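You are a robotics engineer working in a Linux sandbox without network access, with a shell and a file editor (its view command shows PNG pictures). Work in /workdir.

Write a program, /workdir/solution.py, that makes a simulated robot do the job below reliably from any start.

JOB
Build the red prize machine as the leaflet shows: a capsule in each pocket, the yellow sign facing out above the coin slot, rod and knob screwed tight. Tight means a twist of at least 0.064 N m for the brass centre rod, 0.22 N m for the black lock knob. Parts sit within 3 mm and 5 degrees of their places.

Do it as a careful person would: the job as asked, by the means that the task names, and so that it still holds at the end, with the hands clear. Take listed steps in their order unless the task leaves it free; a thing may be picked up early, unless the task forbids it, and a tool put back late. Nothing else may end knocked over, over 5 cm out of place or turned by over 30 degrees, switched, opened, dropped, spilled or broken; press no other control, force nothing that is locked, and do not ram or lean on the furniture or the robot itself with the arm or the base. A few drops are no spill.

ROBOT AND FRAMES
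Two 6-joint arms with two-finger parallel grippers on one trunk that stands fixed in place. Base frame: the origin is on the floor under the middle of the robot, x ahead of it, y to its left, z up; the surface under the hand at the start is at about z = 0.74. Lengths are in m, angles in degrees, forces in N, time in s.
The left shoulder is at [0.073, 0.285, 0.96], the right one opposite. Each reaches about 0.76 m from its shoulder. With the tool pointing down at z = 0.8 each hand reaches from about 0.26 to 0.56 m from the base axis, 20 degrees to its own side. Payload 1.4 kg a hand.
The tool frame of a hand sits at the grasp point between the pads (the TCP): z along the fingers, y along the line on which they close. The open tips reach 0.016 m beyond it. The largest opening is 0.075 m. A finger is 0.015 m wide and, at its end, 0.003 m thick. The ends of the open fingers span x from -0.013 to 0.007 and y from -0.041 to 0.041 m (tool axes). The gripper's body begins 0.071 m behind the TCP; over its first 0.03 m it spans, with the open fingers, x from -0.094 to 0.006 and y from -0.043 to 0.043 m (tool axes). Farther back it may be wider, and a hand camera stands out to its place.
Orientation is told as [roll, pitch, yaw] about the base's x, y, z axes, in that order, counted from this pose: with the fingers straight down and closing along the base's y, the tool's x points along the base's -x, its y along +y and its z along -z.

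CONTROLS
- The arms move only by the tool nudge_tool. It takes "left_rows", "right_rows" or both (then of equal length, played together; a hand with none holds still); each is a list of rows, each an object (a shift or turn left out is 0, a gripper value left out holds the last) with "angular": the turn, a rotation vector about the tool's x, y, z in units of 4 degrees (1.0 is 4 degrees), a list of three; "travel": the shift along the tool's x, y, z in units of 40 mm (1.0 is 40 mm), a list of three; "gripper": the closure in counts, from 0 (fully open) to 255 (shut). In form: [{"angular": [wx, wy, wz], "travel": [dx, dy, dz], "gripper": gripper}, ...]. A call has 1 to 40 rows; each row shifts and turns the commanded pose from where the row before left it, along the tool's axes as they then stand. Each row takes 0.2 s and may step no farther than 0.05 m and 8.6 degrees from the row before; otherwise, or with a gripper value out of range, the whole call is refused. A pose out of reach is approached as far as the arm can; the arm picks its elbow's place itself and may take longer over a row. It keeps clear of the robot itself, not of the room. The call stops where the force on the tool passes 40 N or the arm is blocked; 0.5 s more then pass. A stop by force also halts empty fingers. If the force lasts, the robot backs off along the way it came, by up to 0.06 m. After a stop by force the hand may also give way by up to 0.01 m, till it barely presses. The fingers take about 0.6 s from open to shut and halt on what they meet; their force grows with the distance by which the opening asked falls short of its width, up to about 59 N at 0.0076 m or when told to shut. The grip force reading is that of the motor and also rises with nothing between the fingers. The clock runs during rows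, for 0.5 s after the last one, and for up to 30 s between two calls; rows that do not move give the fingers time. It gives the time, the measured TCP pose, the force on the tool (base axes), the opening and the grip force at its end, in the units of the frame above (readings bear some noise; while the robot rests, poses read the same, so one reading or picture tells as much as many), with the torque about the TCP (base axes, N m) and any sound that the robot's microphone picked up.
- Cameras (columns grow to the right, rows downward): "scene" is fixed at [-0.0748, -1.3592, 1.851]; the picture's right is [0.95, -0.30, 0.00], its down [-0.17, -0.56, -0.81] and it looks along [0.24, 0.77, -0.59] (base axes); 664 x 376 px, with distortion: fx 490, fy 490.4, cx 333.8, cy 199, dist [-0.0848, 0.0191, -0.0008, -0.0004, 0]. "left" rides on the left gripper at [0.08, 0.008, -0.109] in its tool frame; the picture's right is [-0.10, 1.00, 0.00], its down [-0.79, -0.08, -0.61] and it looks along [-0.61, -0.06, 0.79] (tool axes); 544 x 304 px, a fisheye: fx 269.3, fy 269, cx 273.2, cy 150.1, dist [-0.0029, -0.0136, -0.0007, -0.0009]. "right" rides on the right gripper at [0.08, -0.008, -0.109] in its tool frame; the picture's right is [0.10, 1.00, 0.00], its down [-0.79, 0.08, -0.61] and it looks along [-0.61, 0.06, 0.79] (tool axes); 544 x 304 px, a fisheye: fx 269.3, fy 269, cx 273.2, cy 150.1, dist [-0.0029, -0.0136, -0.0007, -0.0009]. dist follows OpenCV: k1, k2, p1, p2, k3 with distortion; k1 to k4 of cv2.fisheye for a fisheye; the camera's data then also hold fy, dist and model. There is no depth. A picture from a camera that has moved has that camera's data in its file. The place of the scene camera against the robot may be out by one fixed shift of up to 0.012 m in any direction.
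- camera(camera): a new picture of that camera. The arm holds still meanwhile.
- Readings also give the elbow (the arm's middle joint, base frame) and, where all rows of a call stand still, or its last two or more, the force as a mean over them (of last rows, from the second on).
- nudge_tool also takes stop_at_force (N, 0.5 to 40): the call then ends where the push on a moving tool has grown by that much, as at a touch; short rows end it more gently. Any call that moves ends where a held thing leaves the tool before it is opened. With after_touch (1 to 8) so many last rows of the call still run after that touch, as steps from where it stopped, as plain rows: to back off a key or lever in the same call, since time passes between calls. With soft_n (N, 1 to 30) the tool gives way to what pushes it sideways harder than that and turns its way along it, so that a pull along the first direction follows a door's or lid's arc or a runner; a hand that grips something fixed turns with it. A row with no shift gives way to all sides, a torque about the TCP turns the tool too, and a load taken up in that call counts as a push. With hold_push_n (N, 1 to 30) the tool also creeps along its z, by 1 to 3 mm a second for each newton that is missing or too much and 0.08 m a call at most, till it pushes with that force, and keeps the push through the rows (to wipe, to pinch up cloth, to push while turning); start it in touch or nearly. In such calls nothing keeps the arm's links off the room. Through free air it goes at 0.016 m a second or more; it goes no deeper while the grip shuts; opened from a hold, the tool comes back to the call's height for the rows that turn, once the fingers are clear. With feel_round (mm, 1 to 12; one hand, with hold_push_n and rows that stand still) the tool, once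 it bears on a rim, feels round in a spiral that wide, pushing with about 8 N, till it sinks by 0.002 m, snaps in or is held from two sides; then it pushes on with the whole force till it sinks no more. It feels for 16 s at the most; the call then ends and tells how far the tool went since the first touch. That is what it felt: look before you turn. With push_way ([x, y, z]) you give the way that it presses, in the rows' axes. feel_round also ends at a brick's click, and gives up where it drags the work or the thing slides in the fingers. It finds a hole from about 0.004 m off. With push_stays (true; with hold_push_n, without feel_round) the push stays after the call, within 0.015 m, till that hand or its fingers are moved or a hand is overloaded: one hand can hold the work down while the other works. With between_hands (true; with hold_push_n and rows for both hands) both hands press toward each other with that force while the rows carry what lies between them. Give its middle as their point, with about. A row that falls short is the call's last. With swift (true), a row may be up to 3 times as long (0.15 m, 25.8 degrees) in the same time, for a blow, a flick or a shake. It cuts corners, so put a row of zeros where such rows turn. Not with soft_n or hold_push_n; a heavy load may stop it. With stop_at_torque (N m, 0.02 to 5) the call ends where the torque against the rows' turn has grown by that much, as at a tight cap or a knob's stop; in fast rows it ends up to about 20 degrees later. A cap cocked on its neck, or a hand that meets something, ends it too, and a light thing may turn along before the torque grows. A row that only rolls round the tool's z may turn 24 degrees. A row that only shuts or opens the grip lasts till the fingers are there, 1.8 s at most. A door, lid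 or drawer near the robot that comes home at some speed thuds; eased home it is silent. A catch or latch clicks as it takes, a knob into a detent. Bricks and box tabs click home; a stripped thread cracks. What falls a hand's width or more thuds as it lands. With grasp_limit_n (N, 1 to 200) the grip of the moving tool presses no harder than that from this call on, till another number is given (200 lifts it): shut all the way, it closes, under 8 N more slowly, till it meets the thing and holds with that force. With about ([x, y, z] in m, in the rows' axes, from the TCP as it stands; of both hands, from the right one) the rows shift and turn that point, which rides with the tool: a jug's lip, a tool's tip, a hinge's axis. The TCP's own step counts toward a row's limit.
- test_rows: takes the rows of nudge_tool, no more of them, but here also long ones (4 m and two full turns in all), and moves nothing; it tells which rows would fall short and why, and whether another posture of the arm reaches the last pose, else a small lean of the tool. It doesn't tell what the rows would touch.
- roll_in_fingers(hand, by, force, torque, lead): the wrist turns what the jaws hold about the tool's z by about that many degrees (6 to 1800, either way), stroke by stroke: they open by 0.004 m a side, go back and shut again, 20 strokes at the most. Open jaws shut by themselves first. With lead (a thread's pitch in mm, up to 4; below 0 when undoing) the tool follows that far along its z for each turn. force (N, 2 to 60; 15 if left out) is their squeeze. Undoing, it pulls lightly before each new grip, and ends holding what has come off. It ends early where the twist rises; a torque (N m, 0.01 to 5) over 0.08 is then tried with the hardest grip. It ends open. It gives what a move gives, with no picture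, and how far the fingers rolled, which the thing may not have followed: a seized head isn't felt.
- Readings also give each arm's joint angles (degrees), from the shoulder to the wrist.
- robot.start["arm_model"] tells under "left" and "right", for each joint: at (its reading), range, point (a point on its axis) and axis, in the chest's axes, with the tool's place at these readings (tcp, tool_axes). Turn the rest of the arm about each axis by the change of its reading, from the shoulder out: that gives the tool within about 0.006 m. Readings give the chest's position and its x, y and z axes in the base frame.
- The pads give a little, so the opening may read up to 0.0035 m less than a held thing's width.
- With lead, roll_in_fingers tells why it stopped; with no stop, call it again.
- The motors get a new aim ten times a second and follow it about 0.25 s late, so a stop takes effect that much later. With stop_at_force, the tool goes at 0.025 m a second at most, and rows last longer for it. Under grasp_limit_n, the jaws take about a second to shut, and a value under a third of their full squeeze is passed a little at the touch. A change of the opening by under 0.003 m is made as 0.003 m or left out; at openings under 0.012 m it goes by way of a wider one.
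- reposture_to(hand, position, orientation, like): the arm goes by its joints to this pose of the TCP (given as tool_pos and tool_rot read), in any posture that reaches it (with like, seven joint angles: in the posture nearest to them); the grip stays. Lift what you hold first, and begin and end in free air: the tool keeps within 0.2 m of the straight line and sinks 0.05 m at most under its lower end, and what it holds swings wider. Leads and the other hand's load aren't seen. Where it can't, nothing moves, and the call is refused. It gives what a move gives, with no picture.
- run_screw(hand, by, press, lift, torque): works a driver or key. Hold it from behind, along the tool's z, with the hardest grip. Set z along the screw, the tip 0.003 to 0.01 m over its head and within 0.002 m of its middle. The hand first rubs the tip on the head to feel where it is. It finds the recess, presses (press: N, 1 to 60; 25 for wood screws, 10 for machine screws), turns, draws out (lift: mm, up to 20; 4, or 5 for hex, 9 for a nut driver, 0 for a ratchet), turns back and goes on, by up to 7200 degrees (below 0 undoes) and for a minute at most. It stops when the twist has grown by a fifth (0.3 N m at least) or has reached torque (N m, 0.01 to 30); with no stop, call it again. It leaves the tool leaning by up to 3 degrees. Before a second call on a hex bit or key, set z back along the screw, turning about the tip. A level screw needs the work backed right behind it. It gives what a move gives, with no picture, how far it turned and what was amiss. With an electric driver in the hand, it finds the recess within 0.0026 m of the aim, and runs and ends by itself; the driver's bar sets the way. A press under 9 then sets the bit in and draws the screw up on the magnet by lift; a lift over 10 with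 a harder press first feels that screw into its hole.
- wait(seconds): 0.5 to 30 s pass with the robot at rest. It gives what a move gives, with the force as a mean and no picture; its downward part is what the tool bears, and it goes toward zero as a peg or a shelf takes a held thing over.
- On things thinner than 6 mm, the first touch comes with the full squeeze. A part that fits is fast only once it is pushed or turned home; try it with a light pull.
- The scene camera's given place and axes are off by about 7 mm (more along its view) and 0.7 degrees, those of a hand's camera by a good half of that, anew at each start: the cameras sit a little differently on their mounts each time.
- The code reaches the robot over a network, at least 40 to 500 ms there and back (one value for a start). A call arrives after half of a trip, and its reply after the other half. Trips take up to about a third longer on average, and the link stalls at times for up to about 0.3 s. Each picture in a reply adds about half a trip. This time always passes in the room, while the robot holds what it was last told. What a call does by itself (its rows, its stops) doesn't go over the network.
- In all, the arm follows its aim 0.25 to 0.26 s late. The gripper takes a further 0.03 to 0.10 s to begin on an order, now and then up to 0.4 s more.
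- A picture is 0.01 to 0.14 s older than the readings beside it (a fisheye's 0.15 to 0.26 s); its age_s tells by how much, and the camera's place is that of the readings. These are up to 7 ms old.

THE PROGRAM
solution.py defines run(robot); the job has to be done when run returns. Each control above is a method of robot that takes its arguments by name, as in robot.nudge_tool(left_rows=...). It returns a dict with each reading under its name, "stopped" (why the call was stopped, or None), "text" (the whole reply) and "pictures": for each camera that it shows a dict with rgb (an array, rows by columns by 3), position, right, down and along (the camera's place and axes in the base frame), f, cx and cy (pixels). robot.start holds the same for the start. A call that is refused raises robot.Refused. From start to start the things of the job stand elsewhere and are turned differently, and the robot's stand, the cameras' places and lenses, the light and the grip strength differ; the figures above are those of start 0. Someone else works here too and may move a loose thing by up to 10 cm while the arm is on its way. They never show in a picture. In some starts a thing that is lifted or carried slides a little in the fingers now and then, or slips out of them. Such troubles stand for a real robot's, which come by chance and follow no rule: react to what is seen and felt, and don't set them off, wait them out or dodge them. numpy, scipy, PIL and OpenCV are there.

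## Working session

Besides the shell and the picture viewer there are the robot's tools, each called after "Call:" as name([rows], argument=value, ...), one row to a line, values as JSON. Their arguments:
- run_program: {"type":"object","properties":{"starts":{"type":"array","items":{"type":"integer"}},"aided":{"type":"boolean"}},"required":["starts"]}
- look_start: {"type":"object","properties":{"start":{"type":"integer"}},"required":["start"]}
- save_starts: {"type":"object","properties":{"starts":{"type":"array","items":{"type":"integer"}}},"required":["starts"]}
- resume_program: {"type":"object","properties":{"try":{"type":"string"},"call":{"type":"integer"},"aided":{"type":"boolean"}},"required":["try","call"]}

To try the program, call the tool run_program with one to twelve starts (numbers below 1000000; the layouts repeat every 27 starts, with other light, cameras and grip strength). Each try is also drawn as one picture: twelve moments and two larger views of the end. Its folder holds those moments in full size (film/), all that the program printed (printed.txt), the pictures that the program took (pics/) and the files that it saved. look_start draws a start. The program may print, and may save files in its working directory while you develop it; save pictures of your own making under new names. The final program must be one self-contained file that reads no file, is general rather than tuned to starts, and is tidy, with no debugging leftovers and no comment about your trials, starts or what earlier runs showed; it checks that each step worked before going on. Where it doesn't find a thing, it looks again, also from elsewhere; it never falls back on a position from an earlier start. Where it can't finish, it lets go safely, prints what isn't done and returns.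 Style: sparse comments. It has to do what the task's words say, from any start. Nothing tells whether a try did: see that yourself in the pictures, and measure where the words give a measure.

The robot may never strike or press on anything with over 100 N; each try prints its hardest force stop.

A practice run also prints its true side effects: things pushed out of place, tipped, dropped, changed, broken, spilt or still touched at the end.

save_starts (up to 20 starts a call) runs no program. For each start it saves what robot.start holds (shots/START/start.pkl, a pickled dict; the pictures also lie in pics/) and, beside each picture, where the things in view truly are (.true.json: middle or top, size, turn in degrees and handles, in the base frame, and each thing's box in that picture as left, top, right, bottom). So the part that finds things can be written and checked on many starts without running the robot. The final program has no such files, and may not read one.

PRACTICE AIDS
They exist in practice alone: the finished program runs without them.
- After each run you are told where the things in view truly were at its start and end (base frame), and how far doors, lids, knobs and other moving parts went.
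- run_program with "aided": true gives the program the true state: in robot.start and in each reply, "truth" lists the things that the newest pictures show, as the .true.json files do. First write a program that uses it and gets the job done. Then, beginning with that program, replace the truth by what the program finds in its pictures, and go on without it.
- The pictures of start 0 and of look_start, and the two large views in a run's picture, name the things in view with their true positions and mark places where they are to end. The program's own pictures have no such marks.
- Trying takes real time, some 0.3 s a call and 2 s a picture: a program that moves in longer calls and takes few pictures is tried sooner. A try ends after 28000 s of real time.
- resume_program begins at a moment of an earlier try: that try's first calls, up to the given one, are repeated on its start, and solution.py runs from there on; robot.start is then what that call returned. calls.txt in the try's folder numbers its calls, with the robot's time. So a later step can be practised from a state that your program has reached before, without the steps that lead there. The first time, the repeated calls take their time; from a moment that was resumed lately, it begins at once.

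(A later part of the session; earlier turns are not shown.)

```bash
cd /workdir && ls && wc -l src/*.py && cat src/a_head.py src/b_kin.py
```

```text
dev
pics
runs
shots
solution.py
src
start0
tools_show.py
   104 src/a_head.py
   134 src/b_kin.py
   359 src/c_vis.py
   102 src/c_wfind.py
    79 src/d_parts.py
    50 src/d_robot.py
   155 src/e_room.py
   260 src/f_rig.py
   123 src/g_find.py
   333 src/h_work.py
   206 src/i_move.py
   106 src/j_job.py
  2011 total
"""Builds the prize machine: wheel, capsules, rod, posts, panes, lid, knob.

Each arm is calibrated from pictures of the base. Parts are found and followed by fitting
their edges in the hand cameras' pictures, on the table, in the fingers and on the machine.
"""
import itertools
import math
import os

os.environ.setdefault("OPENBLAS_NUM_THREADS", "1")

import cv2
import numpy as np
from scipy.sparse import coo_matrix
from scipy.sparse.csgraph import dijkstra
from scipy.spatial.transform import Rotation

DEG = math.pi / 180
TABLE = 0.74
UP = np.array([0.0, 0.0, 1.0])
HANDS = ("left", "right")


class Trouble(Exception):
    """A step did not work."""


# ---------------------------------------------------------------- poses

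def frame(rot=None, pos=(0, 0, 0)):
    T = np.eye(4)
    if rot is not None:
        T[:3, :3] = rot
    T[:3, 3] = pos
    return T


def inverse(T):
    return frame(T[:3, :3].T, -T[:3, :3].T @ T[:3, 3])


def apply(T, points):
    return np.asarray(points) @ T[:3, :3].T + T[:3, 3]


def rotation(vector):
    return cv2.Rodrigues(np.array(vector, float))[0]


def rotvec(rot):
    return Rotation.from_matrix(rot).as_rotvec()


def shift(x=0.0, y=0.0, z=0.0):
    return frame(pos=(x, y, z))


def yawed(angle, pos=(0, 0, 0)):
    return frame(rotation(UP * angle), pos)


def pitched(angle):
    return frame(rotation([0, angle, 0]))


def nudged(T, twist, centre=None):
    """T shifted by twist[:3] and turned by twist[3:] about centre, in base axes."""
    centre = T[:3, 3] if centre is None else centre
    rot = rotation(twist[3:])
    return frame(rot, centre + twist[:3] - rot @ centre) @ T


def twist_between(A, B, centre=None):
    centre = A[:3, 3] if centre is None else centre
    D = B @ inverse(A)
    return np.r_[apply(D, centre) - centre, rotvec(D[:3, :3])]


def heading(T):
    return math.atan2(T[1, 0] - T[0, 1], T[0, 0] + T[1, 1])


def lean(T):
    return math.acos(min(1.0, max(-1.0, T[2, 2])))


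def wrap(angle, period=2 * math.pi):
    return (angle + period / 2) % period - period / 2


def unit(v):
    return v / (np.linalg.norm(v, axis=-1, keepdims=True) + 1e-12)


def skew(v):
    return np.array([[0, -v[2], v[1]], [v[2], 0, -v[0]], [-v[1], v[0], 0]])


def spread(*sigmas):
    """One-sigma twists (columns) from shifts in mm and turns in degrees."""
    return np.diag(np.array(sigmas, float) * np.repeat([0.001, DEG], 3))


DOWN = frame(np.diag([-1.0, 1.0, -1.0]))


# ---------------------------------------------------------------- kinematics

UPPER_ARM, FOREARM, FOREARM_RISE, WRIST = 0.264, 0.245, 0.06, 0.074
SHOULDER = np.array([0.02, 0.96])
TCP_FROM_WRIST = np.array([0.044, 0.0, 0.1663])
JOINT_RANGE = np.radians([[-148, 173], [-88, 118], [2, 175], [-88, 88], [2, 178], [-118, 118]])
STIFFNESS = np.array([80.0, 80.0, 80.0, 10.0, 10.0, 10.0])
STICKING = np.radians([0.2, 0.5, -0.6, 0.35, 0.3, 0.3])
CAL_MEAN = np.r_[np.zeros(6), np.radians([0.4, 0.5, 0.2]), np.zeros(11)]
CAL_SIGMA = np.r_[np.radians([1.0, 0.8, 1.2, 3, 3, 4, 0.5, 0.4, 0.3]), [0.003] * 3, [0.3 * DEG] * 3,
                  0.01, 0.007, 0.004, [0.4 * DEG] * 2]


def about(axis, angles):
    i, j = (axis + 1) % 3, (axis + 2) % 3
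    rot = np.zeros(np.shape(angles) + (3, 3))
    rot[..., axis, axis] = 1
    rot[..., i, i] = rot[..., j, j] = np.cos(angles)
    rot[..., j, i] = np.sin(angles)
    rot[..., i, j] = -np.sin(angles)
    return rot


class Arm:
    """One arm. Joint angles are counted as on the right arm; cal holds how the readings err:
    six joint offsets, three sags, the camera's shift and turn, the arm's shift and lean."""

    def __init__(self, name):
        self.name = name
        self.side = 1 if name == "left" else -1
        self.foot = np.array([0.06, 0.3 * self.side, 0.0])
        self.range = JOINT_RANGE.copy()
        if self.side > 0:
            self.range[0] = -self.range[0, ::-1]
        self.cal = CAL_MEAN.copy()
        self.mounts = []
        self.joints = self.aim = self.mount = self.held = self.grasp = self.source = None
        self.opening = 0.075
        self.force, self.lag = np.zeros(3), np.zeros(6)

    def chain(self, q):
        """The tool's pose, and the places of shoulder, elbow and both wrist joints."""
        swing = about(2, q[..., 0])
        out, pitch = swing[..., 0], q[..., 1] + q[..., 2]
        shoulder = self.foot + out * SHOULDER[0] + UP * SHOULDER[1]
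        elbow = shoulder + (swing @ about(1, q[..., 1]))[..., 2] * UPPER_ARM
        bend = elbow + swing @ about(1, pitch - math.pi / 2) @ [FOREARM, 0, FOREARM_RISE]
        rot = swing @ about(1, pitch + q[..., 3] - math.pi)
        wrist = bend - rot[..., 2] * WRIST
        T = np.zeros(q.shape[:-1] + (4, 4))
        T[..., :3, :3] = rot @ about(0, math.pi / 2 - q[..., 4]) @ about(2, -q[..., 5]) @ DOWN[:3, :3]
        T[..., :3, 3] = wrist + T[..., :3, :3] @ TCP_FROM_WRIST
        T[..., 3, 3] = 1
        return T, np.stack([shoulder, elbow, bend, wrist], -2)

    def forward(self, q):
        return self.chain(q)[0]

    def backward(self, T):
        """Joint angles for poses; NaN where the arm is too short."""
        wrist = T[..., :3, 3] - T[..., :3, :3] @ TCP_FROM_WRIST - self.foot
        swing = np.arctan2(wrist[..., 1], wrist[..., 0])
        rot = about(2, -swing) @ T[..., :3, :3] @ DOWN[:3, :3]
        sway = np.arcsin(np.clip(rot[..., 1, 2], -1, 1))
        pitch = np.arctan2(rot[..., 0, 2], rot[..., 2, 2])
        roll = np.arctan2(-rot[..., 1, 0], rot[..., 1, 1])
        r = np.hypot(wrist[..., 0], wrist[..., 1]) + WRIST * np.sin(pitch) - SHOULDER[0]
        z = wrist[..., 2] + WRIST * np.cos(pitch) - SHOULDER[1]
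        fore, span = math.hypot(FOREARM, FOREARM_RISE), np.hypot(r, z)
        with np.errstate(invalid="ignore"):
            fold = np.arccos((span ** 2 - UPPER_ARM ** 2 - fore ** 2) / (2 * UPPER_ARM * fore))
        lift = np.arctan2(r, z) - np.arctan2(fore * np.sin(fold), UPPER_ARM + fore * np.cos(fold))
        elbow = fold + math.atan2(FOREARM_RISE, FOREARM)
        bend = wrap(pitch + math.pi - lift - elbow)
        return np.stack([swing, lift, elbow, bend, math.pi / 2 + sway, roll], -1)

    def error(self, q, cal=None):
        cal = self.cal if cal is None else cal
        pitch = q[..., 1] + q[..., 2] + q[..., 3] - math.pi
        error = np.zeros(q.shape) + cal[:6]
        error[..., 1] += cal[6] * np.sin(q[..., 1])
        error[..., 3] -= cal[7] * np.sin(pitch)
        error[..., 4] += cal[8] * np.cos(q[..., 4])
        return error

    def stand(self, cal=None):
        cal = self.cal if cal is None else cal
        return nudged(np.eye(4), np.r_[cal[15:], 0], self.foot + UP * SHOULDER[1])

    def tool(self, q=None, cal=None):
        """Where the tool truly is at these readings."""
        q = self.joints if q is None else q
        return self.stand(cal) @ self.forward(q + self.error(q, cal))

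    def solve(self, T):
        """The readings at which the tool truly is at T."""
        q = self.backward(inverse(self.stand()) @ T)
        return q - self.error(q - self.cal[:6])

    def margin(self, q):
        """Degrees to the nearest joint stop or to the stretched elbow; negative out of reach."""
        low = np.maximum(self.range[:, 0], [-9, -9, 24 * DEG, -9, -9, -9])
        return np.nan_to_num(np.minimum(q - low, self.range[:, 1] - q).min(-1) / DEG, nan=-90.0)

    def lens(self, cal=None):
        """The camera's pose in the tool frame."""
        cal = self.cal if cal is None else cal
        return self.mount @ frame(rotation(cal[12:15]), cal[9:12])

    def note_mount(self, mount):
        self.mounts.append(twist_between(self.mount, mount) if self.mounts else np.zeros(6))
        step = self.mounts[-1] / len(self.mounts)
        self.mount = mount if self.mount is None else nudged(self.mount, step)

    def jacobian(self, q, centre):
        """The tool's twist about centre for a radian of each joint (columns)."""
        T = self.tool(q + 1e-5 * np.eye(7, 6))
        rates = (T[:6] @ inverse(T[6]) - np.eye(4)) / 1e-5
        return np.vstack([(rates @ np.r_[centre, 1])[:, :3].T, rates[:, 2, 1], rates[:, 0, 2], rates[:, 1, 0]])

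    def play(self, q, centre):
        """One-sigma twists about centre by which the hand may lie off its calibrated pose."""
        turns = self.jacobian(q, centre) * np.radians([0.1, 0.08, 0.1, 0.25, 0.25, 0.3])
        return np.hstack([turns, spread(0.4, 0.4, 0.4, 0.05, 0.05, 0.05)])

    def strain(self, q, centre, force, torque=(0, 0, 0)):
        """How far beyond q the joints must aim for the tool to exert this at centre."""
        return self.jacobian(q, centre).T @ np.r_[force, torque] / STIFFNESS

    def exerted(self, centre):
        """The force and torque that the tool exerts at centre, from how the joints trail their aim."""
        return np.linalg.solve(self.jacobian(self.joints, centre).T, STIFFNESS * (self.aim - self.lag - self.joints))
```

```bash
cd /workdir && cat src/c_vis.py
```

```text
# ---------------------------------------------------------------- shapes

def line(a, b, step=0.004):
    """Edge samples: rows of a point and the edge's direction."""
    a, b = np.array(a, float), np.array(b, float)
    n = max(2, round(np.linalg.norm(b - a) / step))
    along = (np.arange(n)[:, None] + 1) / (n + 1)
    return np.hstack([a + (b - a) * along, np.tile(unit(b - a), (n, 1))])


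def outline(corners, step=0.004):
    return np.vstack([line(a, b, step) for a, b in zip(corners, corners[1:] + corners[:1])])


def rectangle(hx, hy, z, step=0.004, x=0.0, y=0.0):
    return outline([(x - hx, y - hy, z), (x + hx, y - hy, z), (x + hx, y + hy, z), (x - hx, y + hy, z)], step)


def uprights(hx, hy, z0, z1, step=0.004):
    return np.vstack([line((x, y, z0), (x, y, z1), step) for x in (-hx, hx) for y in (-hy, hy)])


def circle(radius, z, step=0.003, x=0.0, y=0.0):
    a = np.linspace(0, 2 * math.pi, max(8, round(2 * math.pi * radius / step)), endpoint=False)
    return np.c_[x + radius * np.cos(a), y + radius * np.sin(a), z + 0 * a, -np.sin(a), np.cos(a), 0 * a]


class Box:
    def __init__(self, hx, hy, z0, z1, x=0.0, y=0.0, clear=False):
        self.centre = np.array([x, y, (z0 + z1) / 2])
        self.half = np.array([hx, hy, (z1 - z0) / 2])
        self.clear = clear

    def distance(self, points):
        d = np.abs(points - self.centre) - self.half
        return np.linalg.norm(np.maximum(d, 0), axis=-1) + np.minimum(d.max(-1), 0)

    def hides(self, eye, points, grow):
        d = points - eye
        d[np.abs(d) < 1e-9] = 1e-9
        a, b = (self.centre - self.half - grow - eye) / d, (self.centre + self.half + grow - eye) / d
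        near, far = np.minimum(a, b).max(1), np.maximum(a, b).min(1)
        return (near < far) & (near < 1) & (far > 0)

    def contour(self, eye):
        return np.zeros((0, 6))

    def skin(self):
        steps = [np.linspace(-1, 1, 2 + int(h / 0.008)) for h in self.half]
        grid = np.array(list(itertools.product(*steps)))
        return self.centre + self.half * grid[(np.abs(grid) > 0.999).sum(1) > 1]


class Cylinder:
    def __init__(self, radius, z0, z1, sides=True, clear=False):
        self.radius, self.z0, self.z1, self.sides, self.clear = radius, z0, z1, sides, clear

    def distance(self, points):
        d = np.stack([np.hypot(points[..., 0], points[..., 1]) - self.radius,
                      np.maximum(self.z0 - points[..., 2], points[..., 2] - self.z1)], -1)
        return np.linalg.norm(np.maximum(d, 0), axis=-1) + np.minimum(d.max(-1), 0)

    def hides(self, eye, points, grow):
        d = points - eye
        d[np.abs(d) < 1e-9] = 1e-9
        a, b = (d[:, :2] ** 2).sum(1), d[:, :2] @ eye[:2]
        disc = b * b - a * (eye[:2] @ eye[:2] - (self.radius + grow) ** 2)
        root = np.sqrt(np.maximum(disc, 0))
        low, high = (self.z0 - grow - eye[2]) / d[:, 2], (self.z1 + grow - eye[2]) / d[:, 2]
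        near = np.maximum((-b - root) / a, np.minimum(low, high))
        far = np.minimum((-b + root) / a, np.maximum(low, high))
        return (disc > 0) & (near < far) & (near < 1) & (far > 0)

    def contour(self, eye):
        """The two lines along which the cylinder's side shows against what lies behind it."""
        away = math.hypot(eye[0], eye[1])
        if not self.sides:
            return np.zeros((0, 6))
        half = math.acos(min(1.0, self.radius / (away + 1e-9)))
        ends = [self.radius * np.array([math.cos(a), math.sin(a)])
                for a in math.atan2(eye[1], eye[0]) + np.array([-half, half])]
        return np.vstack([line((*e, self.z0), (*e, self.z1), 0.003) for e in ends])

    def skin(self):
        levels = np.linspace(self.z0, self.z1, 2 + int((self.z1 - self.z0) / 0.02))
        return np.vstack([circle(self.radius, z, 0.014)[:, :3] for z in levels])


class Shape:
    """Edges that show in pictures, and solids that hide them and must not be hit."""

    def __init__(self, name, edges, solids):
        self.name, self.edges, self.solids = name, np.vstack(edges), solids
        self.skin = np.vstack([solid.skin() for solid in solids])
        self.middle = (self.skin.min(0) + self.skin.max(0)) / 2
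        self.size = np.linalg.norm(self.skin - self.middle, axis=1).max()
        self.height = self.skin[:, 2].max()
        rim = np.unique((self.skin * [1, 1, 0]).round(3), axis=0)
        self.foot = np.vstack([rim, 0.6 * rim[::3], 0.25 * rim[::8]])


class Body:
    """A thing on the table, or one that rides in a holder; seat is its pose there."""

    def __init__(self, shape, seat=None, holder=None):
        self.name, self.shape, self.seat, self.holder = shape.name, shape, seat, holder

    @property
    def pose(self):
        return self.holder.pose @ self.seat if self.holder else self.seat

    @pose.setter
    def pose(self, pose):
        self.seat = inverse(self.holder.pose) @ pose if self.holder else pose

    @property
    def pos(self):
        return self.pose[:3, 3]

    @property
    def middle(self):
        return apply(self.pose, self.shape.middle)

    @property
    def skin(self):
        return apply(self.pose, self.shape.skin)

    def distance(self, points):
        local = apply(inverse(self.pose), points)
        return np.min([solid.distance(local) for solid in self.shape.solids], axis=0)

    def hides(self, eye, points, grow):
        back = inverse(self.pose)
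        eye, points = apply(back, eye), apply(back, points)
        hidden = np.zeros(len(points), bool)
        for solid in self.shape.solids:
            if not solid.clear:
                hidden |= solid.hides(eye, points, grow)
        return hidden


# ---------------------------------------------------------------- pictures

class View:
    """A picture with its camera. Hand pictures also know the arm and what it hides."""

    def __init__(self, picture):
        self.rgb = picture["rgb"]
        self.image = cv2.GaussianBlur(self.rgb.astype(np.float32), (0, 0), 0.6)
        u, _, v = np.linalg.svd(np.array([picture["right"], picture["down"], picture["along"]]).T)
        self.pose = frame(u @ v, picture["position"])
        self.focal = np.array([picture["f"], picture["fy"]])
        self.centre = np.array([picture["cx"], picture["cy"]])
        self.dist = np.array(picture["dist"])
        self.fisheye = picture["model"] == "fisheye"
        rows, cols = np.indices(self.rgb.shape[:2])
        rim = 1.06 * self.focal[0] if self.fisheye else np.inf
        self.blind = (np.hypot(cols - self.centre[0], rows - self.centre[1]) > rim).astype(np.uint8)
        self.arm = self.joints = self.hues = None

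    @property
    def eye(self):
        return self.pose[:3, 3]

    def pixels(self, local):
        r = np.hypot(local[..., 0], local[..., 1]) + 1e-12
        k = self.dist
        if self.fisheye:
            t = np.minimum(np.arctan2(r, local[..., 2]), 1.5)
            bent = t * (1 + t * t * (k[0] + t * t * (k[1] + t * t * (k[2] + t * t * k[3]))))
        else:
            t = np.minimum(r / np.maximum(local[..., 2], 1e-6), 1.5)
            bent = t * (1 + t * t * (k[0] + t * t * k[1]))
        return local[..., :2] * (bent / r)[..., None] * self.focal + self.centre

    def project(self, points):
        return self.pixels((points - self.eye) @ self.pose[:3, :3])

    def blot(self, pieces, balls, grow):
        """Marks as hidden what lies behind convex pieces and balls."""
        mask = np.zeros_like(self.blind)
        for piece in pieces:
            local = (piece - self.eye) @ self.pose[:3, :3]
            if local[:, 2].min() > 0.005:
                cv2.fillConvexPoly(mask, cv2.convexHull(self.pixels(local).round().astype(np.int32)), 1)
        for ball in balls:
            local = (ball[:3] - self.eye) @ self.pose[:3, :3]
            if local[2] > 0.005:
                radius = 1.1 * self.focal[0] * ball[3] / np.linalg.norm(local)
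                cv2.circle(mask, self.pixels(local).round().astype(int).tolist(), int(radius), 1, -1)
        self.blind |= cv2.dilate(mask, cv2.getStructuringElement(cv2.MORPH_ELLIPSE, (2 * grow + 1,) * 2))

    def shows(self, uv):
        rows, cols = self.blind.shape
        u, v = np.round(uv[..., 0]).astype(int), np.round(uv[..., 1]).astype(int)
        inside = (u > 2) & (u < cols - 3) & (v > 2) & (v < rows - 3)
        return inside & (self.blind[v.clip(0, rows - 1), u.clip(0, cols - 1)] == 0)

    def sees(self, points, bodies=(), own=None):
        seen = self.shows(self.project(points))
        rays = points - self.eye
        depth = np.linalg.norm(rays, axis=1)
        for body in bodies:
            offset = body.middle - self.eye
            if (offset @ offset - (rays @ offset / depth) ** 2).min() < (body.shape.size + 0.03) ** 2:
                seen &= ~body.hides(self.eye, points, -0.0003)
        if own is not None:
            seen &= ~own.hides(self.eye, points, -0.0003)
        return seen

    def colours(self, uv, image=None):
        grid = uv.reshape(-1, uv.shape[-2], 2).astype(np.float32)
        out = cv2.remap(self.image if image is None else image, grid, None, cv2.INTER_CUBIC,
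                        borderMode=cv2.BORDER_REPLICATE)
        return out.reshape(uv.shape[:-1] + out.shape[2:])


class Trace:
    """A body's visible edge samples in a view, each with the picture's contrast across it."""
    STEP = 0.5

    def __init__(self, view, body, others):
        self.view, self.body = view, body
        eye = apply(inverse(body.pose), view.eye)
        samples = np.vstack([body.shape.edges] + [s.contour(eye) for s in body.shape.solids])
        points, tangents = apply(body.pose, samples[:, :3]), samples[:, 3:] @ body.pose[:3, :3].T
        uv = view.project(points)
        run = view.project(points + 1e-4 * tangents) - uv
        scale = 1e-4 * view.focal[0] / np.linalg.norm(points - view.eye, axis=1)
        keep = view.sees(points, [b for b in others if b is not body], body)
        keep &= np.linalg.norm(run, axis=1) > 0.15 * scale
        self.local, self.points, self.uv, self.run = samples[keep, :3], points[keep], uv[keep], unit(run[keep])
        self.normal = self.run[:, ::-1] * [1, -1]
        self.count = int(keep.sum())
        self.slope = np.stack([((view.project(self.points + 1e-5 * axis) - self.uv) * self.normal).sum(1)
                               for axis in np.eye(3)], 1) / 1e-5

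    def motion(self, centre):
        """Pixels across each edge for a twist of the body about centre."""
        return np.hstack([self.slope, np.cross(self.points - centre, self.slope)])

    def scan(self, reach):
        offsets = np.arange(-reach - 1, reach + 1) * self.STEP
        offsets = np.r_[offsets, offsets[-1] + self.STEP]
        middle = self.uv[:, None] + offsets[None, :, None] * self.normal[:, None]
        before, on, after = (self.view.colours(middle + a * self.run[:, None]) for a in (-1, 0, 1))
        mean = (before + on + after) / 3
        across = np.linalg.norm(mean[:, 2:] - mean[:, :-2], axis=-1)
        lengthwise = np.linalg.norm(after - before, axis=-1)[:, 1:-1] / 2
        contrast = np.maximum(across - lengthwise, 0) / (1.5 + 0.015 * mean[:, 1:-1].mean(-1))
        a, b, c = across[:, :-2], across[:, 1:-1], across[:, 2:]
        self.peaks = np.zeros(across.shape, np.float32)
        self.peaks[:, 1:-1] = (b >= a) & (b > c)
        self.peaks *= contrast ** 2 / (contrast ** 2 + 4) * self.view.shows(middle[:, 1:-1])
        self.places = np.tile(offsets[1:-1], (self.count, 1))
        self.places[:, 1:-1] += np.clip(0.5 * (a - c) / np.minimum(a - 2 * b + c, -1e-6), -1, 1) * self.STEP


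def sift(peaks, motion, rng, draws=600):
    """Cross-entropy search for the unit-normal step that lays most samples on edges."""
    count, dof = motion.shape
    reach = peaks.shape[1] // 2
    rows = np.arange(count)[:, None] * peaks.shape[1]
    mean, root = np.zeros(dof), np.eye(dof)
    motion = (motion / Trace.STEP).astype(np.float32)
    for _ in range(14):
        blur = max(1.2, 0.3 * float(np.sqrt(((motion @ root) ** 2).sum(1).mean())))
        kernel = np.exp(-0.5 * (np.arange(-int(3 * blur), int(3 * blur) + 1) / blur) ** 2)
        field = 1 - np.exp(-1.5 * cv2.filter2D(peaks, -1, kernel[None], borderType=cv2.BORDER_CONSTANT))
        field[:, [0, -1]] = 0
        steps = mean + rng.standard_normal((draws, dof)) @ root.T
        index = (motion @ steps.T.astype(np.float32) + reach + 0.5).clip(0, 2 * reach).astype(np.int32)
        score = field.ravel()[rows + index].sum(0) - 0.4 * (steps ** 2).sum(1)
        best = steps[np.argsort(-score)[:draws // 12]]
        mean = best.mean(0)
        root = np.linalg.cholesky(0.8 * np.cov(best.T).reshape(dof, dof) + 0.2 * root @ root.T)
        if blur == 1.2 and np.sqrt(((motion @ root) ** 2).sum(1).mean()) < 1.5:
            break
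    return mean


def pull(peaks, places, moved, width):
    """For each sample: how far its edge is, and how surely it has one."""
    gap = places - moved[:, None]
    weight = peaks * np.exp(-0.5 * (gap / width) ** 2)
    total = weight.sum(1)
    return (weight * gap).sum(1) / (total + 1e-9), total / (total + 0.15)


class Fit:
    """Moves cameras and bodies, each within its one-sigma twists, till the edges match.

    free maps a view or a body to its twists about its eye or middle. Bodies that are
    seen but not free stand still and so hold the cameras."""
    NOISE = 0.9

    def __init__(self, views, bodies, free, others=(), seed=0):
        self.views, self.bodies = views, bodies
        self.others = list(dict.fromkeys(list(bodies) + list(others)))
        self.items = {}
        dof = 0
        for item, twists in free.items():
            twists = twists[:, np.abs(twists).sum(0) > 0]
            if twists.shape[1] > 6:
                twists = np.linalg.cholesky(twists @ twists.T)
            centre = (item.eye if isinstance(item, View) else item.middle).copy()
            self.items[item] = (slice(dof, dof + twists.shape[1]), twists, centre, item.pose.copy())
            dof += twists.shape[1]
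        self.state = np.zeros(dof)
        self.cov = np.eye(dof)
        self.traces = []
        rng = np.random.default_rng(seed)
        for search in (True, False):
            self.round(rng if search else None)

    def round(self, rng):
        self.traces = [t for t in (Trace(v, b, self.others) for v in self.views for b in self.bodies) if t.count > 2]
        if not self.traces:
            return
        motion = np.vstack([self.motion(trace) for trace in self.traces])
        reach = 8 if rng is None else int(np.clip(3 * np.linalg.norm(motion, axis=1).max() + 2, 4, 45) / Trace.STEP)
        for trace in self.traces:
            trace.scan(reach)
        peaks, places = (np.vstack([getattr(t, name) for t in self.traces]) for name in ("peaks", "places"))
        step = np.zeros(len(self.state))
        if rng is not None and len(step):
            some = slice(None, None, 1 + len(peaks) // 500)
            step = sift(peaks[some], motion[some], rng)
        for width in (1.2, 0.9, 0.7, 0.6, 0.5, 0.5):
            gap, sure = pull(peaks, places, motion @ step, width)
            weighted = motion.T * sure / self.NOISE ** 2
            self.cov = np.linalg.inv(weighted @ motion + np.eye(len(step)))
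            step = step + self.cov @ (weighted @ gap - self.state - step)
        self.state += step
        for item, (span, twists, centre, start) in self.items.items():
            item.pose = nudged(start, twists @ self.state[span], centre)
        ends = np.cumsum([t.count for t in self.traces])[:-1]
        for trace, s, g in zip(self.traces, np.split(sure, ends), np.split(gap, ends)):
            trace.sure, trace.gap = s, g

    def motion(self, trace):
        rows = np.zeros((trace.count, len(self.state)))
        for item, sign in ((trace.body, 1), (trace.body.holder, 1), (trace.view, -1)):
            if item in self.items:
                span, twists, centre, _ = self.items[item]
                rows[:, span] = sign * trace.motion(centre + (twists @ self.state[span])[:3]) @ twists
        return rows

    def support(self, body, view=None):
        """The share of the body's visible samples that lie on an edge, and how many these are."""
        sure = [t.sure for t in self.traces if body in (t.body, t.body.holder) and view in (None, t.view)]
        sure = np.concatenate(sure) if sure else np.zeros(1)
        return float(sure.mean() / 0.85), float(sure.sum() / 0.85)

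    def undo(self):
        for item, (_, _, _, start) in self.items.items():
            item.pose = start
```

```bash
cd /workdir && cat src/c_wfind.py src/d_parts.py src/d_robot.py src/e_room.py
```

```text
# ---------------------------------------------------------------- searching pictures

GREY, SHADOW, WHITE, DARK, BLACK, RED, WOOD, YELLOW, GOLD, BLUE = range(10)
PALETTE = np.array([(1, 1, 1), (0.68, 0.68, 0.68), (1.38, 1.36, 1.33), (0.42, 0.42, 0.4), (0.17, 0.17, 0.17),
                    (1.35, 0.52, 0.47), (1.03, 0.83, 0.58), (1.42, 1.17, 0.68), (0.76, 0.54, 0.08), (0.27, 0.52, 0.68)])


def redness(rgb):
    r, g, b = np.moveaxis(rgb, -1, 0)
    return np.clip(((r - np.maximum(g, b)) / (r + 25) - 0.22) / 0.15, 0, 1) * (g - b < 0.45 * (r - b))


def table_grid(step, x=(0.18, 0.86), y=(-0.62, 0.62)):
    xs, ys = np.meshgrid(np.arange(*x, step), np.arange(*y, step), indexing="ij")
    return np.stack([xs, ys, np.full(xs.shape, TABLE)], -1)


def hues(view):
    """Each pixel's share in each colour of the palette, judged against the table's grey."""
    def tones(rgb):
        total = rgb.sum(-1) + 0.3
        return np.stack([0.8 * np.log(total), 6 * (rgb[..., 0] - rgb[..., 1]) / total,
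                         6 * (rgb[..., 1] - rgb[..., 2]) / total], -1).astype(np.float32)

    if view.hues is None:
        uv = view.project(table_grid(0.015, (0.36, 0.68), (-0.48, 0.48)).reshape(1, -1, 3))
        plain = view.colours(uv)[view.shows(uv)]
        plain = plain[np.ptp(plain, axis=1) < 0.25 * plain.max(1)]
        grey = np.percentile(plain, 60, axis=0) if len(plain) > 20 else np.full(3, 165.0)
        known = tones(PALETTE)
        nearness = (tones(view.image / grey) @ known.T - (known ** 2).sum(1) / 2) / 0.12 ** 2
        shares = np.exp(nearness - nearness.max(-1, keepdims=True))
        view.hues = (255 * shares / shares.sum(-1, keepdims=True)).astype(np.uint8)
    return view.hues


def red_boxes(view, half, height, spots):
    """Poses, best first, at which a box on one of the spots fills a red patch of the picture."""
    red = np.where(view.blind, 0.4, redness(view.image)).astype(np.float32)
    tops = view.project(spots + UP * height)
    spots = spots[view.shows(tops) & (view.colours(tops[None], cv2.blur(red, (15, 15)))[0] > 0.5)]
    corners = np.array(list(itertools.product((-half, 0, half), (-half, 0, half), (0, height))))
    scored = []
    for spot, angle in itertools.product(spots, np.arange(0, 90, 6) * DEG):
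        pose = yawed(angle, spot)
        uv = view.project(apply(pose, corners))
        low = np.maximum(uv.min(0).astype(int), 0)
        patch = red[low[1]:int(uv[:, 1].max()) + 1:2, low[0]:int(uv[:, 0].max()) + 1:2]
        mask = cv2.fillConvexPoly(np.zeros(patch.shape, np.uint8), cv2.convexHull(((uv - low) * 4).astype(np.int32)), 1, shift=3)
        scored.append((float((patch[mask > 0] - 0.4).sum()), pose))
    best = []
    for score, pose in sorted(scored, key=lambda entry: -entry[0]):
        if score > 50 and all(np.linalg.norm(pose[:3, 3] - other[:3, 3]) > 0.08 for other in best):
            best.append(pose)
    return best


class Pattern:
    """How a thing looks from above: groups of level points that have, or lack, some colours."""
    STEP = 0.003

    def __init__(self, period, *groups):
        self.angles = np.arange(0, period, 3) * DEG
        self.groups = [(colours, weight, np.array(points)[:, :3]) for colours, weight, points in groups]

    def search(self, views, count=4, **area):
        """The best scores over the table, each with its pose."""
        grid = table_grid(self.STEP, **area)
        rows, cols = grid.shape[:2]
        pad, maps = 45, {}
        for colours, _, points in self.groups:
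            if (colours, points[0, 2]) not in maps:
                maps[colours, points[0, 2]] = np.pad(self.level(views, grid + UP * points[0, 2], colours), pad)
        best, turn = np.zeros((2, rows, cols), np.float32)
        for angle in self.angles:
            score = np.zeros_like(best)
            for colours, weight, points in self.groups:
                cells = (apply(yawed(angle), points)[:, :2] / self.STEP).round().astype(int) + pad
                level = maps[colours, points[0, 2]]
                score += sum(level[i:i + rows, j:j + cols] for i, j in cells) * (weight / len(cells))
            turn[score > best] = angle
            best = np.maximum(best, score)
        found = []
        for _ in range(count):
            cell = np.unravel_index(best.argmax(), best.shape)
            found.append((float(best[cell]), yawed(float(turn[cell]), grid[cell])))
            best[np.linalg.norm(grid - grid[cell], axis=-1) < 0.025] = 0
        return found

    @staticmethod
    def level(views, points, colours):
        """How much of these colours the views show at the points, near and steep views counting most."""
        total, weights = 0.0, 0.5
        for view in views:
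            uv, rays = view.project(points), view.eye - points
            squares = (rays ** 2).sum(-1)
            weight = view.shows(uv) * np.maximum(rays[..., 2] / np.sqrt(squares) - 0.3, 0) / squares ** 2 / 4
            total = total + weight * view.colours(uv, hues(view)[..., list(colours)].sum(-1, dtype=np.float32) / 255)
            weights = weights + weight
        return (total / weights).astype(np.float32)


# ---------------------------------------------------------------- the kit (origins at the foot, z up)

DECK, DRIVE_TOP, CORNER, POCKET = 0.092, 0.102, 0.057, 0.03
QUARTERS = np.arange(4) * math.pi / 2
CORNERS = [(x, y) for x in (-CORNER, CORNER) for y in (-CORNER, CORNER)]


def grooved(z):
    side = [(-7, -7), (-2.2, -7), (-2.2, -3.7), (2.2, -3.7), (2.2, -7)]
    return outline([tuple(apply(yawed(a), (x / 1000, y / 1000, z))) for a in QUARTERS for x, y in side], 0.002)


def block(name, hx, hy, height):
    return Shape(name, [rectangle(hx, hy, height), rectangle(hx, hy, 0, 0.008)], [Box(hx, hy, 0, height)])


BASE = Shape("base", [rectangle(0.07, 0.07, DECK), rectangle(0.07, 0.07, 0.002, 0.006), uprights(0.07, 0.07, 0, DECK, 0.006),
              rectangle(0.0112, 0.0112, DRIVE_TOP, 0.003), circle(0.004, DRIVE_TOP)]
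             + [rectangle(0.0077, 0.0077, DECK, 0.003, x, y) for x, y in CORNERS],
             [Box(0.07, 0.07, 0, DECK), Box(0.011, 0.011, DECK, DRIVE_TOP),
              Box(0.034, 0.002, 0.002, 0.087, y=-0.072), Box(0.025, 0.011, 0.04, 0.07, y=-0.081)])
WHEEL = Shape("wheel", [circle(0.0493, 0.014), circle(0.0493, 0, 0.006), circle(0.012, 0.036), circle(0.0065, 0.036, 0.002)]
              + [circle(0.015, 0.014, 0.003, POCKET * math.cos(a), POCKET * math.sin(a)) for a in QUARTERS],
              [Cylinder(0.049, 0, 0.014, sides=False), Cylinder(0.012, 0.014, 0.036)])
CAPSULE = Shape("capsule", [circle(0.014, 0.001, 0.002), circle(0.014, 0.0075, 0.002)],
                [Cylinder(0.014, 0, 0.0075), Cylinder(0.014, 0.0075, 0.024, clear=True),
                 Cylinder(0.009, 0.024, 0.033, sides=False, clear=True)])
ROD = Shape("rod", [circle(0.0058, 0.12, 0.002), circle(0.0037, 0.133, 0.002), circle(0.0058, 0.008, 0.002)],
            [Cylinder(0.004, 0, 0.008), Cylinder(0.0059, 0.008, 0.12), Cylinder(0.004, 0.12, 0.133)])
POST = Shape("post", [grooved(0.124), uprights(0.0069, 0.0069, 0, 0.124), rectangle(0.0069, 0.0069, 0, 0.002)],
             [Box(0.0069, 0.0069, 0, 0.1234)])
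PANE_EDGES = [rectangle(0.053, 0.0015, 0.1), rectangle(0.053, 0.0015, 0.094), uprights(0.053, 0.0015, 0, 0.1, 0.008),
              line((-0.053, 0, 0), (0.053, 0, 0))]
PANE_SOLIDS = [Box(0.053, 0.0015, 0.094, 0.1), Box(0.053, 0.0015, 0, 0.094, clear=True)]
PANE = Shape("pane", PANE_EDGES, PANE_SOLIDS)
SIGN = Shape("sign pane", PANE_EDGES + [outline([(x, -0.0017, z) for x, z in
                                    ((-0.0425, 0.046), (0.0425, 0.046), (0.0425, 0.087), (-0.0425, 0.087))])],
             PANE_SOLIDS + [Box(0.042, 0.0002, 0.0465, 0.0865, y=-0.0015)])
LID = Shape("lid", [rectangle(0.07, 0.07, 0.0098), rectangle(0.07, 0.07, 0), circle(0.0166, 0.0275), circle(0.0064, 0.028, 0.002)],
            [Box(0.07, 0.07, 0, 0.0098), Cylinder(0.0168, 0.0098, 0.0275)])
KNOB = Shape("knob", [circle(0.015, 0, 0.002), circle(0.015, 0.016), circle(0.0132, 0.0185, 0.002)],
             [Cylinder(0.015, 0, 0.016), Cylinder(0.0132, 0.016, 0.0185, sides=False)])
POST_RACK = block("post rack", 0.096, 0.03, 0.035)
PANE_RACK = block("pane rack", 0.0663, 0.071, 0.022)
TRAY = block("capsule tray", 0.099, 0.0285, 0.011)

WARM = (WOOD, YELLOW)
SLOTS = {POST_RACK: [(POST, shift(x, 0, 0.005)) for x in (-0.072, -0.036, 0, 0.036)] + [(ROD, shift(0.072, 0, 0.005))],
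         PANE_RACK: [(SIGN, shift(0, -0.054, 0.005))] + [(PANE, shift(0, y, 0.005)) for y in (-0.018, 0.018, 0.054)],
         TRAY: [(CAPSULE, shift(x, 0, 0.004)) for x in (-0.0705, -0.0235, 0.0235, 0.0705)]}


def spots(radius, z, places):
    return np.vstack([circle(radius, z, 0.008, x, y) for x, y in places])


def bars(z, ys):
    return np.vstack([line((-0.055, y, z), (0.055, y, z), 0.018) for y in ys])


CAPSULE_ROW = [(x, 0) for x in (-0.0705, -0.0235, 0.0235, 0.0705)]
PATTERNS = {
    LID: Pattern(90, ((RED,), 1, rectangle(0.064, 0.064, 0.01, 0.016)), ((RED,), -1, rectangle(0.08, 0.08, 0.01, 0.02))),
    WHEEL: Pattern(90, ((WHITE,), 0.6, circle(0.046, 0.014, 0.014)), ((WHITE,), -0.6, circle(0.057, 0.014, 0.018)),
                   ((DARK, BLACK), 0.5, spots(0.009, 0.014, [(POCKET, 0), (0, POCKET), (-POCKET, 0), (0, -POCKET)])),
                   ((DARK, BLACK), -0.5, circle(0.046, 0.014, 0.014))),
    KNOB: Pattern(1, ((BLACK,), 0.5, circle(0.01, 0.014, 0.005)), ((BLACK, DARK), 0.5, circle(0.01, 0.014, 0.005)),
                  ((BLACK, DARK), -1, circle(0.026, 0.014, 0.012))),
    TRAY: Pattern(180, (WARM, 1, spots(0.006, 0.018, CAPSULE_ROW)), (WARM, -0.6, rectangle(0.1, 0.025, 0.018, 0.02)),
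                  (WARM, -0.4, spots(0.002, 0.018, [(-0.047, 0), (0, 0), (0.047, 0)]))),
    POST_RACK: Pattern(360, (WARM, 0.8, rectangle(0.09, 0.024, 0.035, 0.014)), (WARM, -0.8, rectangle(0.107, 0.041, 0.035, 0.018)),
                       ((GOLD,), 0.2, [(0.072, 0, 0.115)]), ((GOLD,), 0.2, [(0.072, 0, 0.07)])),
    PANE_RACK: Pattern(360, ((BLUE,), 0.7, bars(0.102, (-0.054, -0.018, 0.018, 0.054))), ((BLUE,), -0.4, bars(0.102, (-0.036, 0, 0.036))),
                       (WARM, 0.5, rectangle(0.06, 0.065, 0.022, 0.02)), (WARM, -0.5, rectangle(0.077, 0.082, 0.022, 0.022)),
                       ((GOLD,), 0.3, line((-0.045, -0.055, 0.072), (0.045, -0.055, 0.072), 0.018))),
}
PORTABLE = (WHEEL, KNOB, LID)


# ---------------------------------------------------------------- the robot's bulk

FINGER = np.array([[16, 8, 3], [9, 11, 5], [2, 14, 7], [-6, 20, 9], [-14, 27, 11], [-22, 34, 14], [-31, 42, 17],
                   [-42, 56, 22], [-52, 80, 26], [-58, 94, 29], [-71, 94, 29]]) / 1000
HAND_BALLS = np.array([(x, y, -86, 19) for x in (-80, -56, -32, -8) for y in (-28, 0, 28)]
                      + [(-44, 0, -120, 38), (-44, 0, -150, 38), (4, 0, -122, 16), (28, 0, -122, 16),
                         (54, 0, -120, 16), (84, 0, -118, 24)]) / 1000
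STAND = Body(Shape("stand", [np.zeros((0, 6))], [Box(0.15, 0.42, 0.6, 0.92, x=-0.02), Box(0.06, 0.08, 0.9, 1.6, x=-0.04)]),
             np.eye(4))


def finger_pieces(opening):
    """Convex pieces of both fingers and of the slide that bears them, in the tool frame."""
    pieces = []
    for side in (-1, 1):
        rings = [[(x, side * (opening / 2 + y), z) for x in (0.006, -reach) for y in (0, thick)]
                 for z, reach, thick in FINGER]
        pieces += [np.array(a + b) for a, b in zip(rings, rings[1:])]
    for y in np.linspace(-0.066, 0.044, 6):
        pieces.append(np.array(list(itertools.product((0.008, -0.094), (y, y + 0.022), (-0.06, -0.1)))))
    return pieces


def finger_points(opening):
    return np.array([(x, side * (opening / 2 + y), z, 0) for side in (-1, 1) for z, reach, thick in FINGER
                     for x in np.linspace(0.006, -reach, 2 + int(reach / 0.011)) for y in (0, thick)])


def carried(T, balls):
    """Balls given in the tool frame, at each of the tool poses T."""
    points = balls[:, :3] @ np.swapaxes(T[..., :3, :3], -1, -2) + T[..., None, :3, 3]
    return np.concatenate([points, np.broadcast_to(balls[:, 3:], points.shape[:-1] + (1,))], -1)


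def link_balls(arm, q):
    shoulder, elbow, bend, wrist = np.moveaxis(arm.chain(q)[1], -2, 0)
    points = [shoulder + (elbow - shoulder) * t for t in (0.5, 0.75, 1)]
    points += [elbow + (bend - elbow) * t for t in (0.2, 0.4, 0.6, 0.8, 1)] + [wrist]
    points = np.stack(points, -2)
    return np.concatenate([points, np.full(points.shape[:-1] + (1,), 0.048)], -1)


def rough_balls(arm, q, opening):
    """A coarse hull of the whole arm, for keeping the arms apart."""
    fingers = [(x, side * (opening / 2 + y), z, r) for side in (-1, 1) for x, y, z, r in
               ((-0.003, 0.002, 0.005, 0.012), (-0.012, 0.006, -0.02, 0.02), (-0.02, 0.012, -0.05, 0.028),
                (-0.065, 0.012, -0.06, 0.028))]
    return np.concatenate([carried(arm.tool(q), np.vstack([fingers, HAND_BALLS])), link_balls(arm, q)], -2)


# ---------------------------------------------------------------- free space

LEAFLET_END = -0.25


class Room:
    """What stands on the table, and ways for the arms between it."""

    def __init__(self, arms):
        self.arms = arms
        self.bodies = []
        self.floor, self.wall, self.bounds = TABLE + 0.145, 0.66, None
        self.rng = np.random.default_rng(1)

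    def stake_out(self):
        """The things all stand on the table and before the leaflet, so the space between them is safe."""
        points = np.vstack([body.skin for body in self.bodies])
        self.floor, self.wall = TABLE, points[points[:, 1] > LEAFLET_END, 0].max() + 0.03
        self.bounds = points[:, :2].min(0) - 0.03, points[:, :2].max(0) + 0.03

    def elbowroom(self, outlines, points, bounded=True):
        """How far points on the table are from these outlines and from the bounds."""
        step, (low, high) = 0.0025, self.bounds
        xs, ys = np.meshgrid(*(np.arange(a, b, step) for a, b in zip(low, high)))
        free = (np.pad(((xs < self.wall - 0.01) | (ys < LEAFLET_END))[1:-1, 1:-1], 1) | (not bounded)).astype(np.uint8)
        for outline in outlines:
            cv2.fillConvexPoly(free, cv2.convexHull(((outline[:, :2] - low) / step).round().astype(np.int32)), 0)
        cells = ((points[..., :2] - low) / step).round().astype(int).clip(0, np.array(free.shape[::-1]) - 1)
        return cv2.distanceTransform(free, cv2.DIST_L2, 5)[cells[..., 1], cells[..., 0]] * step

    def other(self, arm):
        return next(a for a in self.arms if a is not arm)

    def standing(self, but=()):
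        held = [arm.held for arm in self.arms]
        return [b for b in self.bodies if b not in held and b not in but]

    def gaps(self, balls, bodies, far=0.06):
        """For each row of balls, the least distance to the bodies."""
        flat = balls.reshape(-1, 4)
        gaps = np.full(len(flat), far)
        for body in bodies:
            offset = flat[:, :3] - body.middle
            near = np.flatnonzero(np.einsum("ij,ij->i", offset, offset) < (body.shape.size + gaps + flat[:, 3]) ** 2)
            if len(near):
                gaps[near] = np.minimum(gaps[near], body.distance(flat[near, :3]) - flat[near, 3])
        return gaps.reshape(balls.shape[:-1]).min(-1)

    def clearance(self, arm, q, opening=None, but=(), loaded=True, alone=False):
        """The room left round the arm, with what it holds, at each row of joint readings."""
        q = np.atleast_2d(q)
        opening = arm.opening if opening is None else opening
        hand = [finger_points(opening), HAND_BALLS]
        if loaded and arm.held:
            skin = apply(arm.grasp, arm.held.shape.skin)
            hand.append(np.c_[skin, np.zeros(len(skin))])
        balls = np.concatenate([carried(arm.tool(q), np.vstack(hand)), link_balls(arm, q)[:, 3:]], 1)
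        room = np.minimum(self.gaps(balls, self.standing(but) + [STAND]), (balls[..., 2] - balls[..., 3]).min(1) - self.floor)
        wall = self.wall + 0.3 * (balls[..., 2] - TABLE) + 2 * np.maximum(LEAFLET_END - balls[..., 1], 0)
        room = np.minimum(room, (wall - balls[..., 0] - balls[..., 3]).min(1))
        shoulder, elbow = np.moveaxis(arm.chain(q)[1][:, :2, None], 1, 0)
        offsets, bone = balls[:, :-6, :3] - shoulder, unit(elbow - shoulder)
        offsets = offsets - bone * (offsets * bone).sum(-1, keepdims=True).clip(-0.03, UPPER_ARM)
        room = np.minimum(room, (np.linalg.norm(offsets, axis=-1) - balls[:, :-6, 3]).min(1) - 0.05)
        other = self.other(arm)
        if not alone:
            mine, theirs = rough_balls(arm, q, opening), rough_balls(other, other.joints, other.opening)
            if loaded and arm.held:
                mine = np.concatenate([mine, carried(arm.tool(q), hand[2][::4])], 1)
            squares = (mine[..., :3] ** 2).sum(-1)[..., None] + (theirs[:, :3] ** 2).sum(1) - 2 * mine[..., :3] @ theirs[:, :3].T
            apart = np.sqrt(np.maximum(squares, 0)) - mine[..., 3:] - theirs[:, 3]
            room = np.minimum(room, apart.min((1, 2)) - 0.02)
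            if other.held:
                room = np.minimum(room, self.gaps(balls, [other.held]))
        return room

    def between(self, arm, a, b, step=0.012):
        return np.linspace(a, b, 2 + int(self.effort(a, b) / step))

    @staticmethod
    def effort(a, b):
        return np.linalg.norm((b - a) * [0.45, 0.4, 0.35, 0.22, 0.2, 0.1], axis=-1)

    def passable(self, arm, a, b, wanted):
        """Whether the straight way in joint space is free; wanted(q) is the room asked for."""
        way = self.between(arm, a, b)[1:-1]
        for some in (way[2::5], np.delete(way, np.s_[2::5], 0)):
            if len(some) and (self.clearance(arm, some) < wanted(some)).any():
                return False
        return True

    def route(self, arm, goal, room=0.02):
        """Joint readings to pass through on a free way to goal, or None."""
        ends = np.array([arm.joints, goal])
        tight = np.minimum(self.clearance(arm, ends), room) - 0.002

        def wanted(q):
            return np.minimum((tight + 0.25 * self.effort(q[:, None], ends)).min(1), room)

        if self.passable(arm, *ends, wanted):
            return ends
        tools = arm.tool(ends)
        nodes = [arm.solve(shift(z=z) @ T @ shift(z=-back)) for T in tools for z in (0, 0.03, 0.07, 0.12) for back in (0, 0.04)]
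        blend = self.rng.uniform(-0.1, 1.1, (120, 1))
        nodes += list(ends[0] + (ends[1] - ends[0]) * blend + [0, -0.15, -0.15, 0, 0, 0]
                      + self.rng.normal(0, 1, (120, 6)) * [0.25, 0.25, 0.25, 0.3, 0.2, 0.3])
        nodes = np.array(nodes)
        nodes = nodes[arm.margin(nodes) > 3]
        nodes = np.vstack([ends, nodes[self.clearance(arm, nodes) > wanted(nodes)][:70]])
        cost = self.effort(nodes[:, None], nodes[None]) + 0.03
        checked = {(0, 1): False}
        cost[0, 1] = cost[1, 0] = np.inf
        while len(checked) < 250:
            before = dijkstra(cost, indices=0, return_predecessors=True)[1]
            if before[1] < 0:
                return None
            chain = [1]
            while chain[-1]:
                chain.append(before[chain[-1]])
            for a, b in zip(chain, chain[1:]):
                key = (min(a, b), max(a, b))
                if key not in checked:
                    checked[key] = self.passable(arm, nodes[a], nodes[b], wanted)
                if not checked[key]:
                    cost[a, b] = cost[b, a] = np.inf
                    break
            else:
                return nodes[chain[::-1]]
        return None

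    def outlooks(self, arm, target, distance, elevation, count):
        """Joint readings from which the camera has target above the fingers, and the camera's poses."""
        draw = self.rng.uniform
        rays = about(2, draw(-math.pi, math.pi, count)) @ about(1, math.pi / 2 + draw(*elevation, count) * DEG)
        cameras = np.tile(np.eye(4), (count, 1, 1))
        cameras[:, :3, :3] = rays @ about(2, draw(-math.pi, math.pi, count)) @ about(0, -draw(13, 18, count) * DEG)
        cameras[:, :3, 3] = target - rays[..., 2] * draw(*distance, (count, 1))
        q = arm.solve(cameras @ inverse(arm.lens()))
        good = arm.margin(q) > 6
        return q[good], cameras[good]

    def exposed(self, arm, eye, points, but=()):
        """The share of points that neither the things nor the other arm hide from eye."""
        other = self.other(arm)
        balls = rough_balls(other, other.joints, other.opening)
        rays, offsets = points - eye, balls[:, :3] - eye
        along = unit(rays) @ offsets.T
        hidden = (((offsets ** 2).sum(1) - along ** 2 < balls[:, 3] ** 2) & (along > 0)
                  & (along < np.linalg.norm(rays, axis=1)[:, None])).any(1)
        for body in self.standing(but):
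            if np.linalg.norm(body.middle - points.mean(0)) < 0.3:
                hidden |= body.hides(eye, points, -0.0005)
        return 1 - hidden.mean()
```

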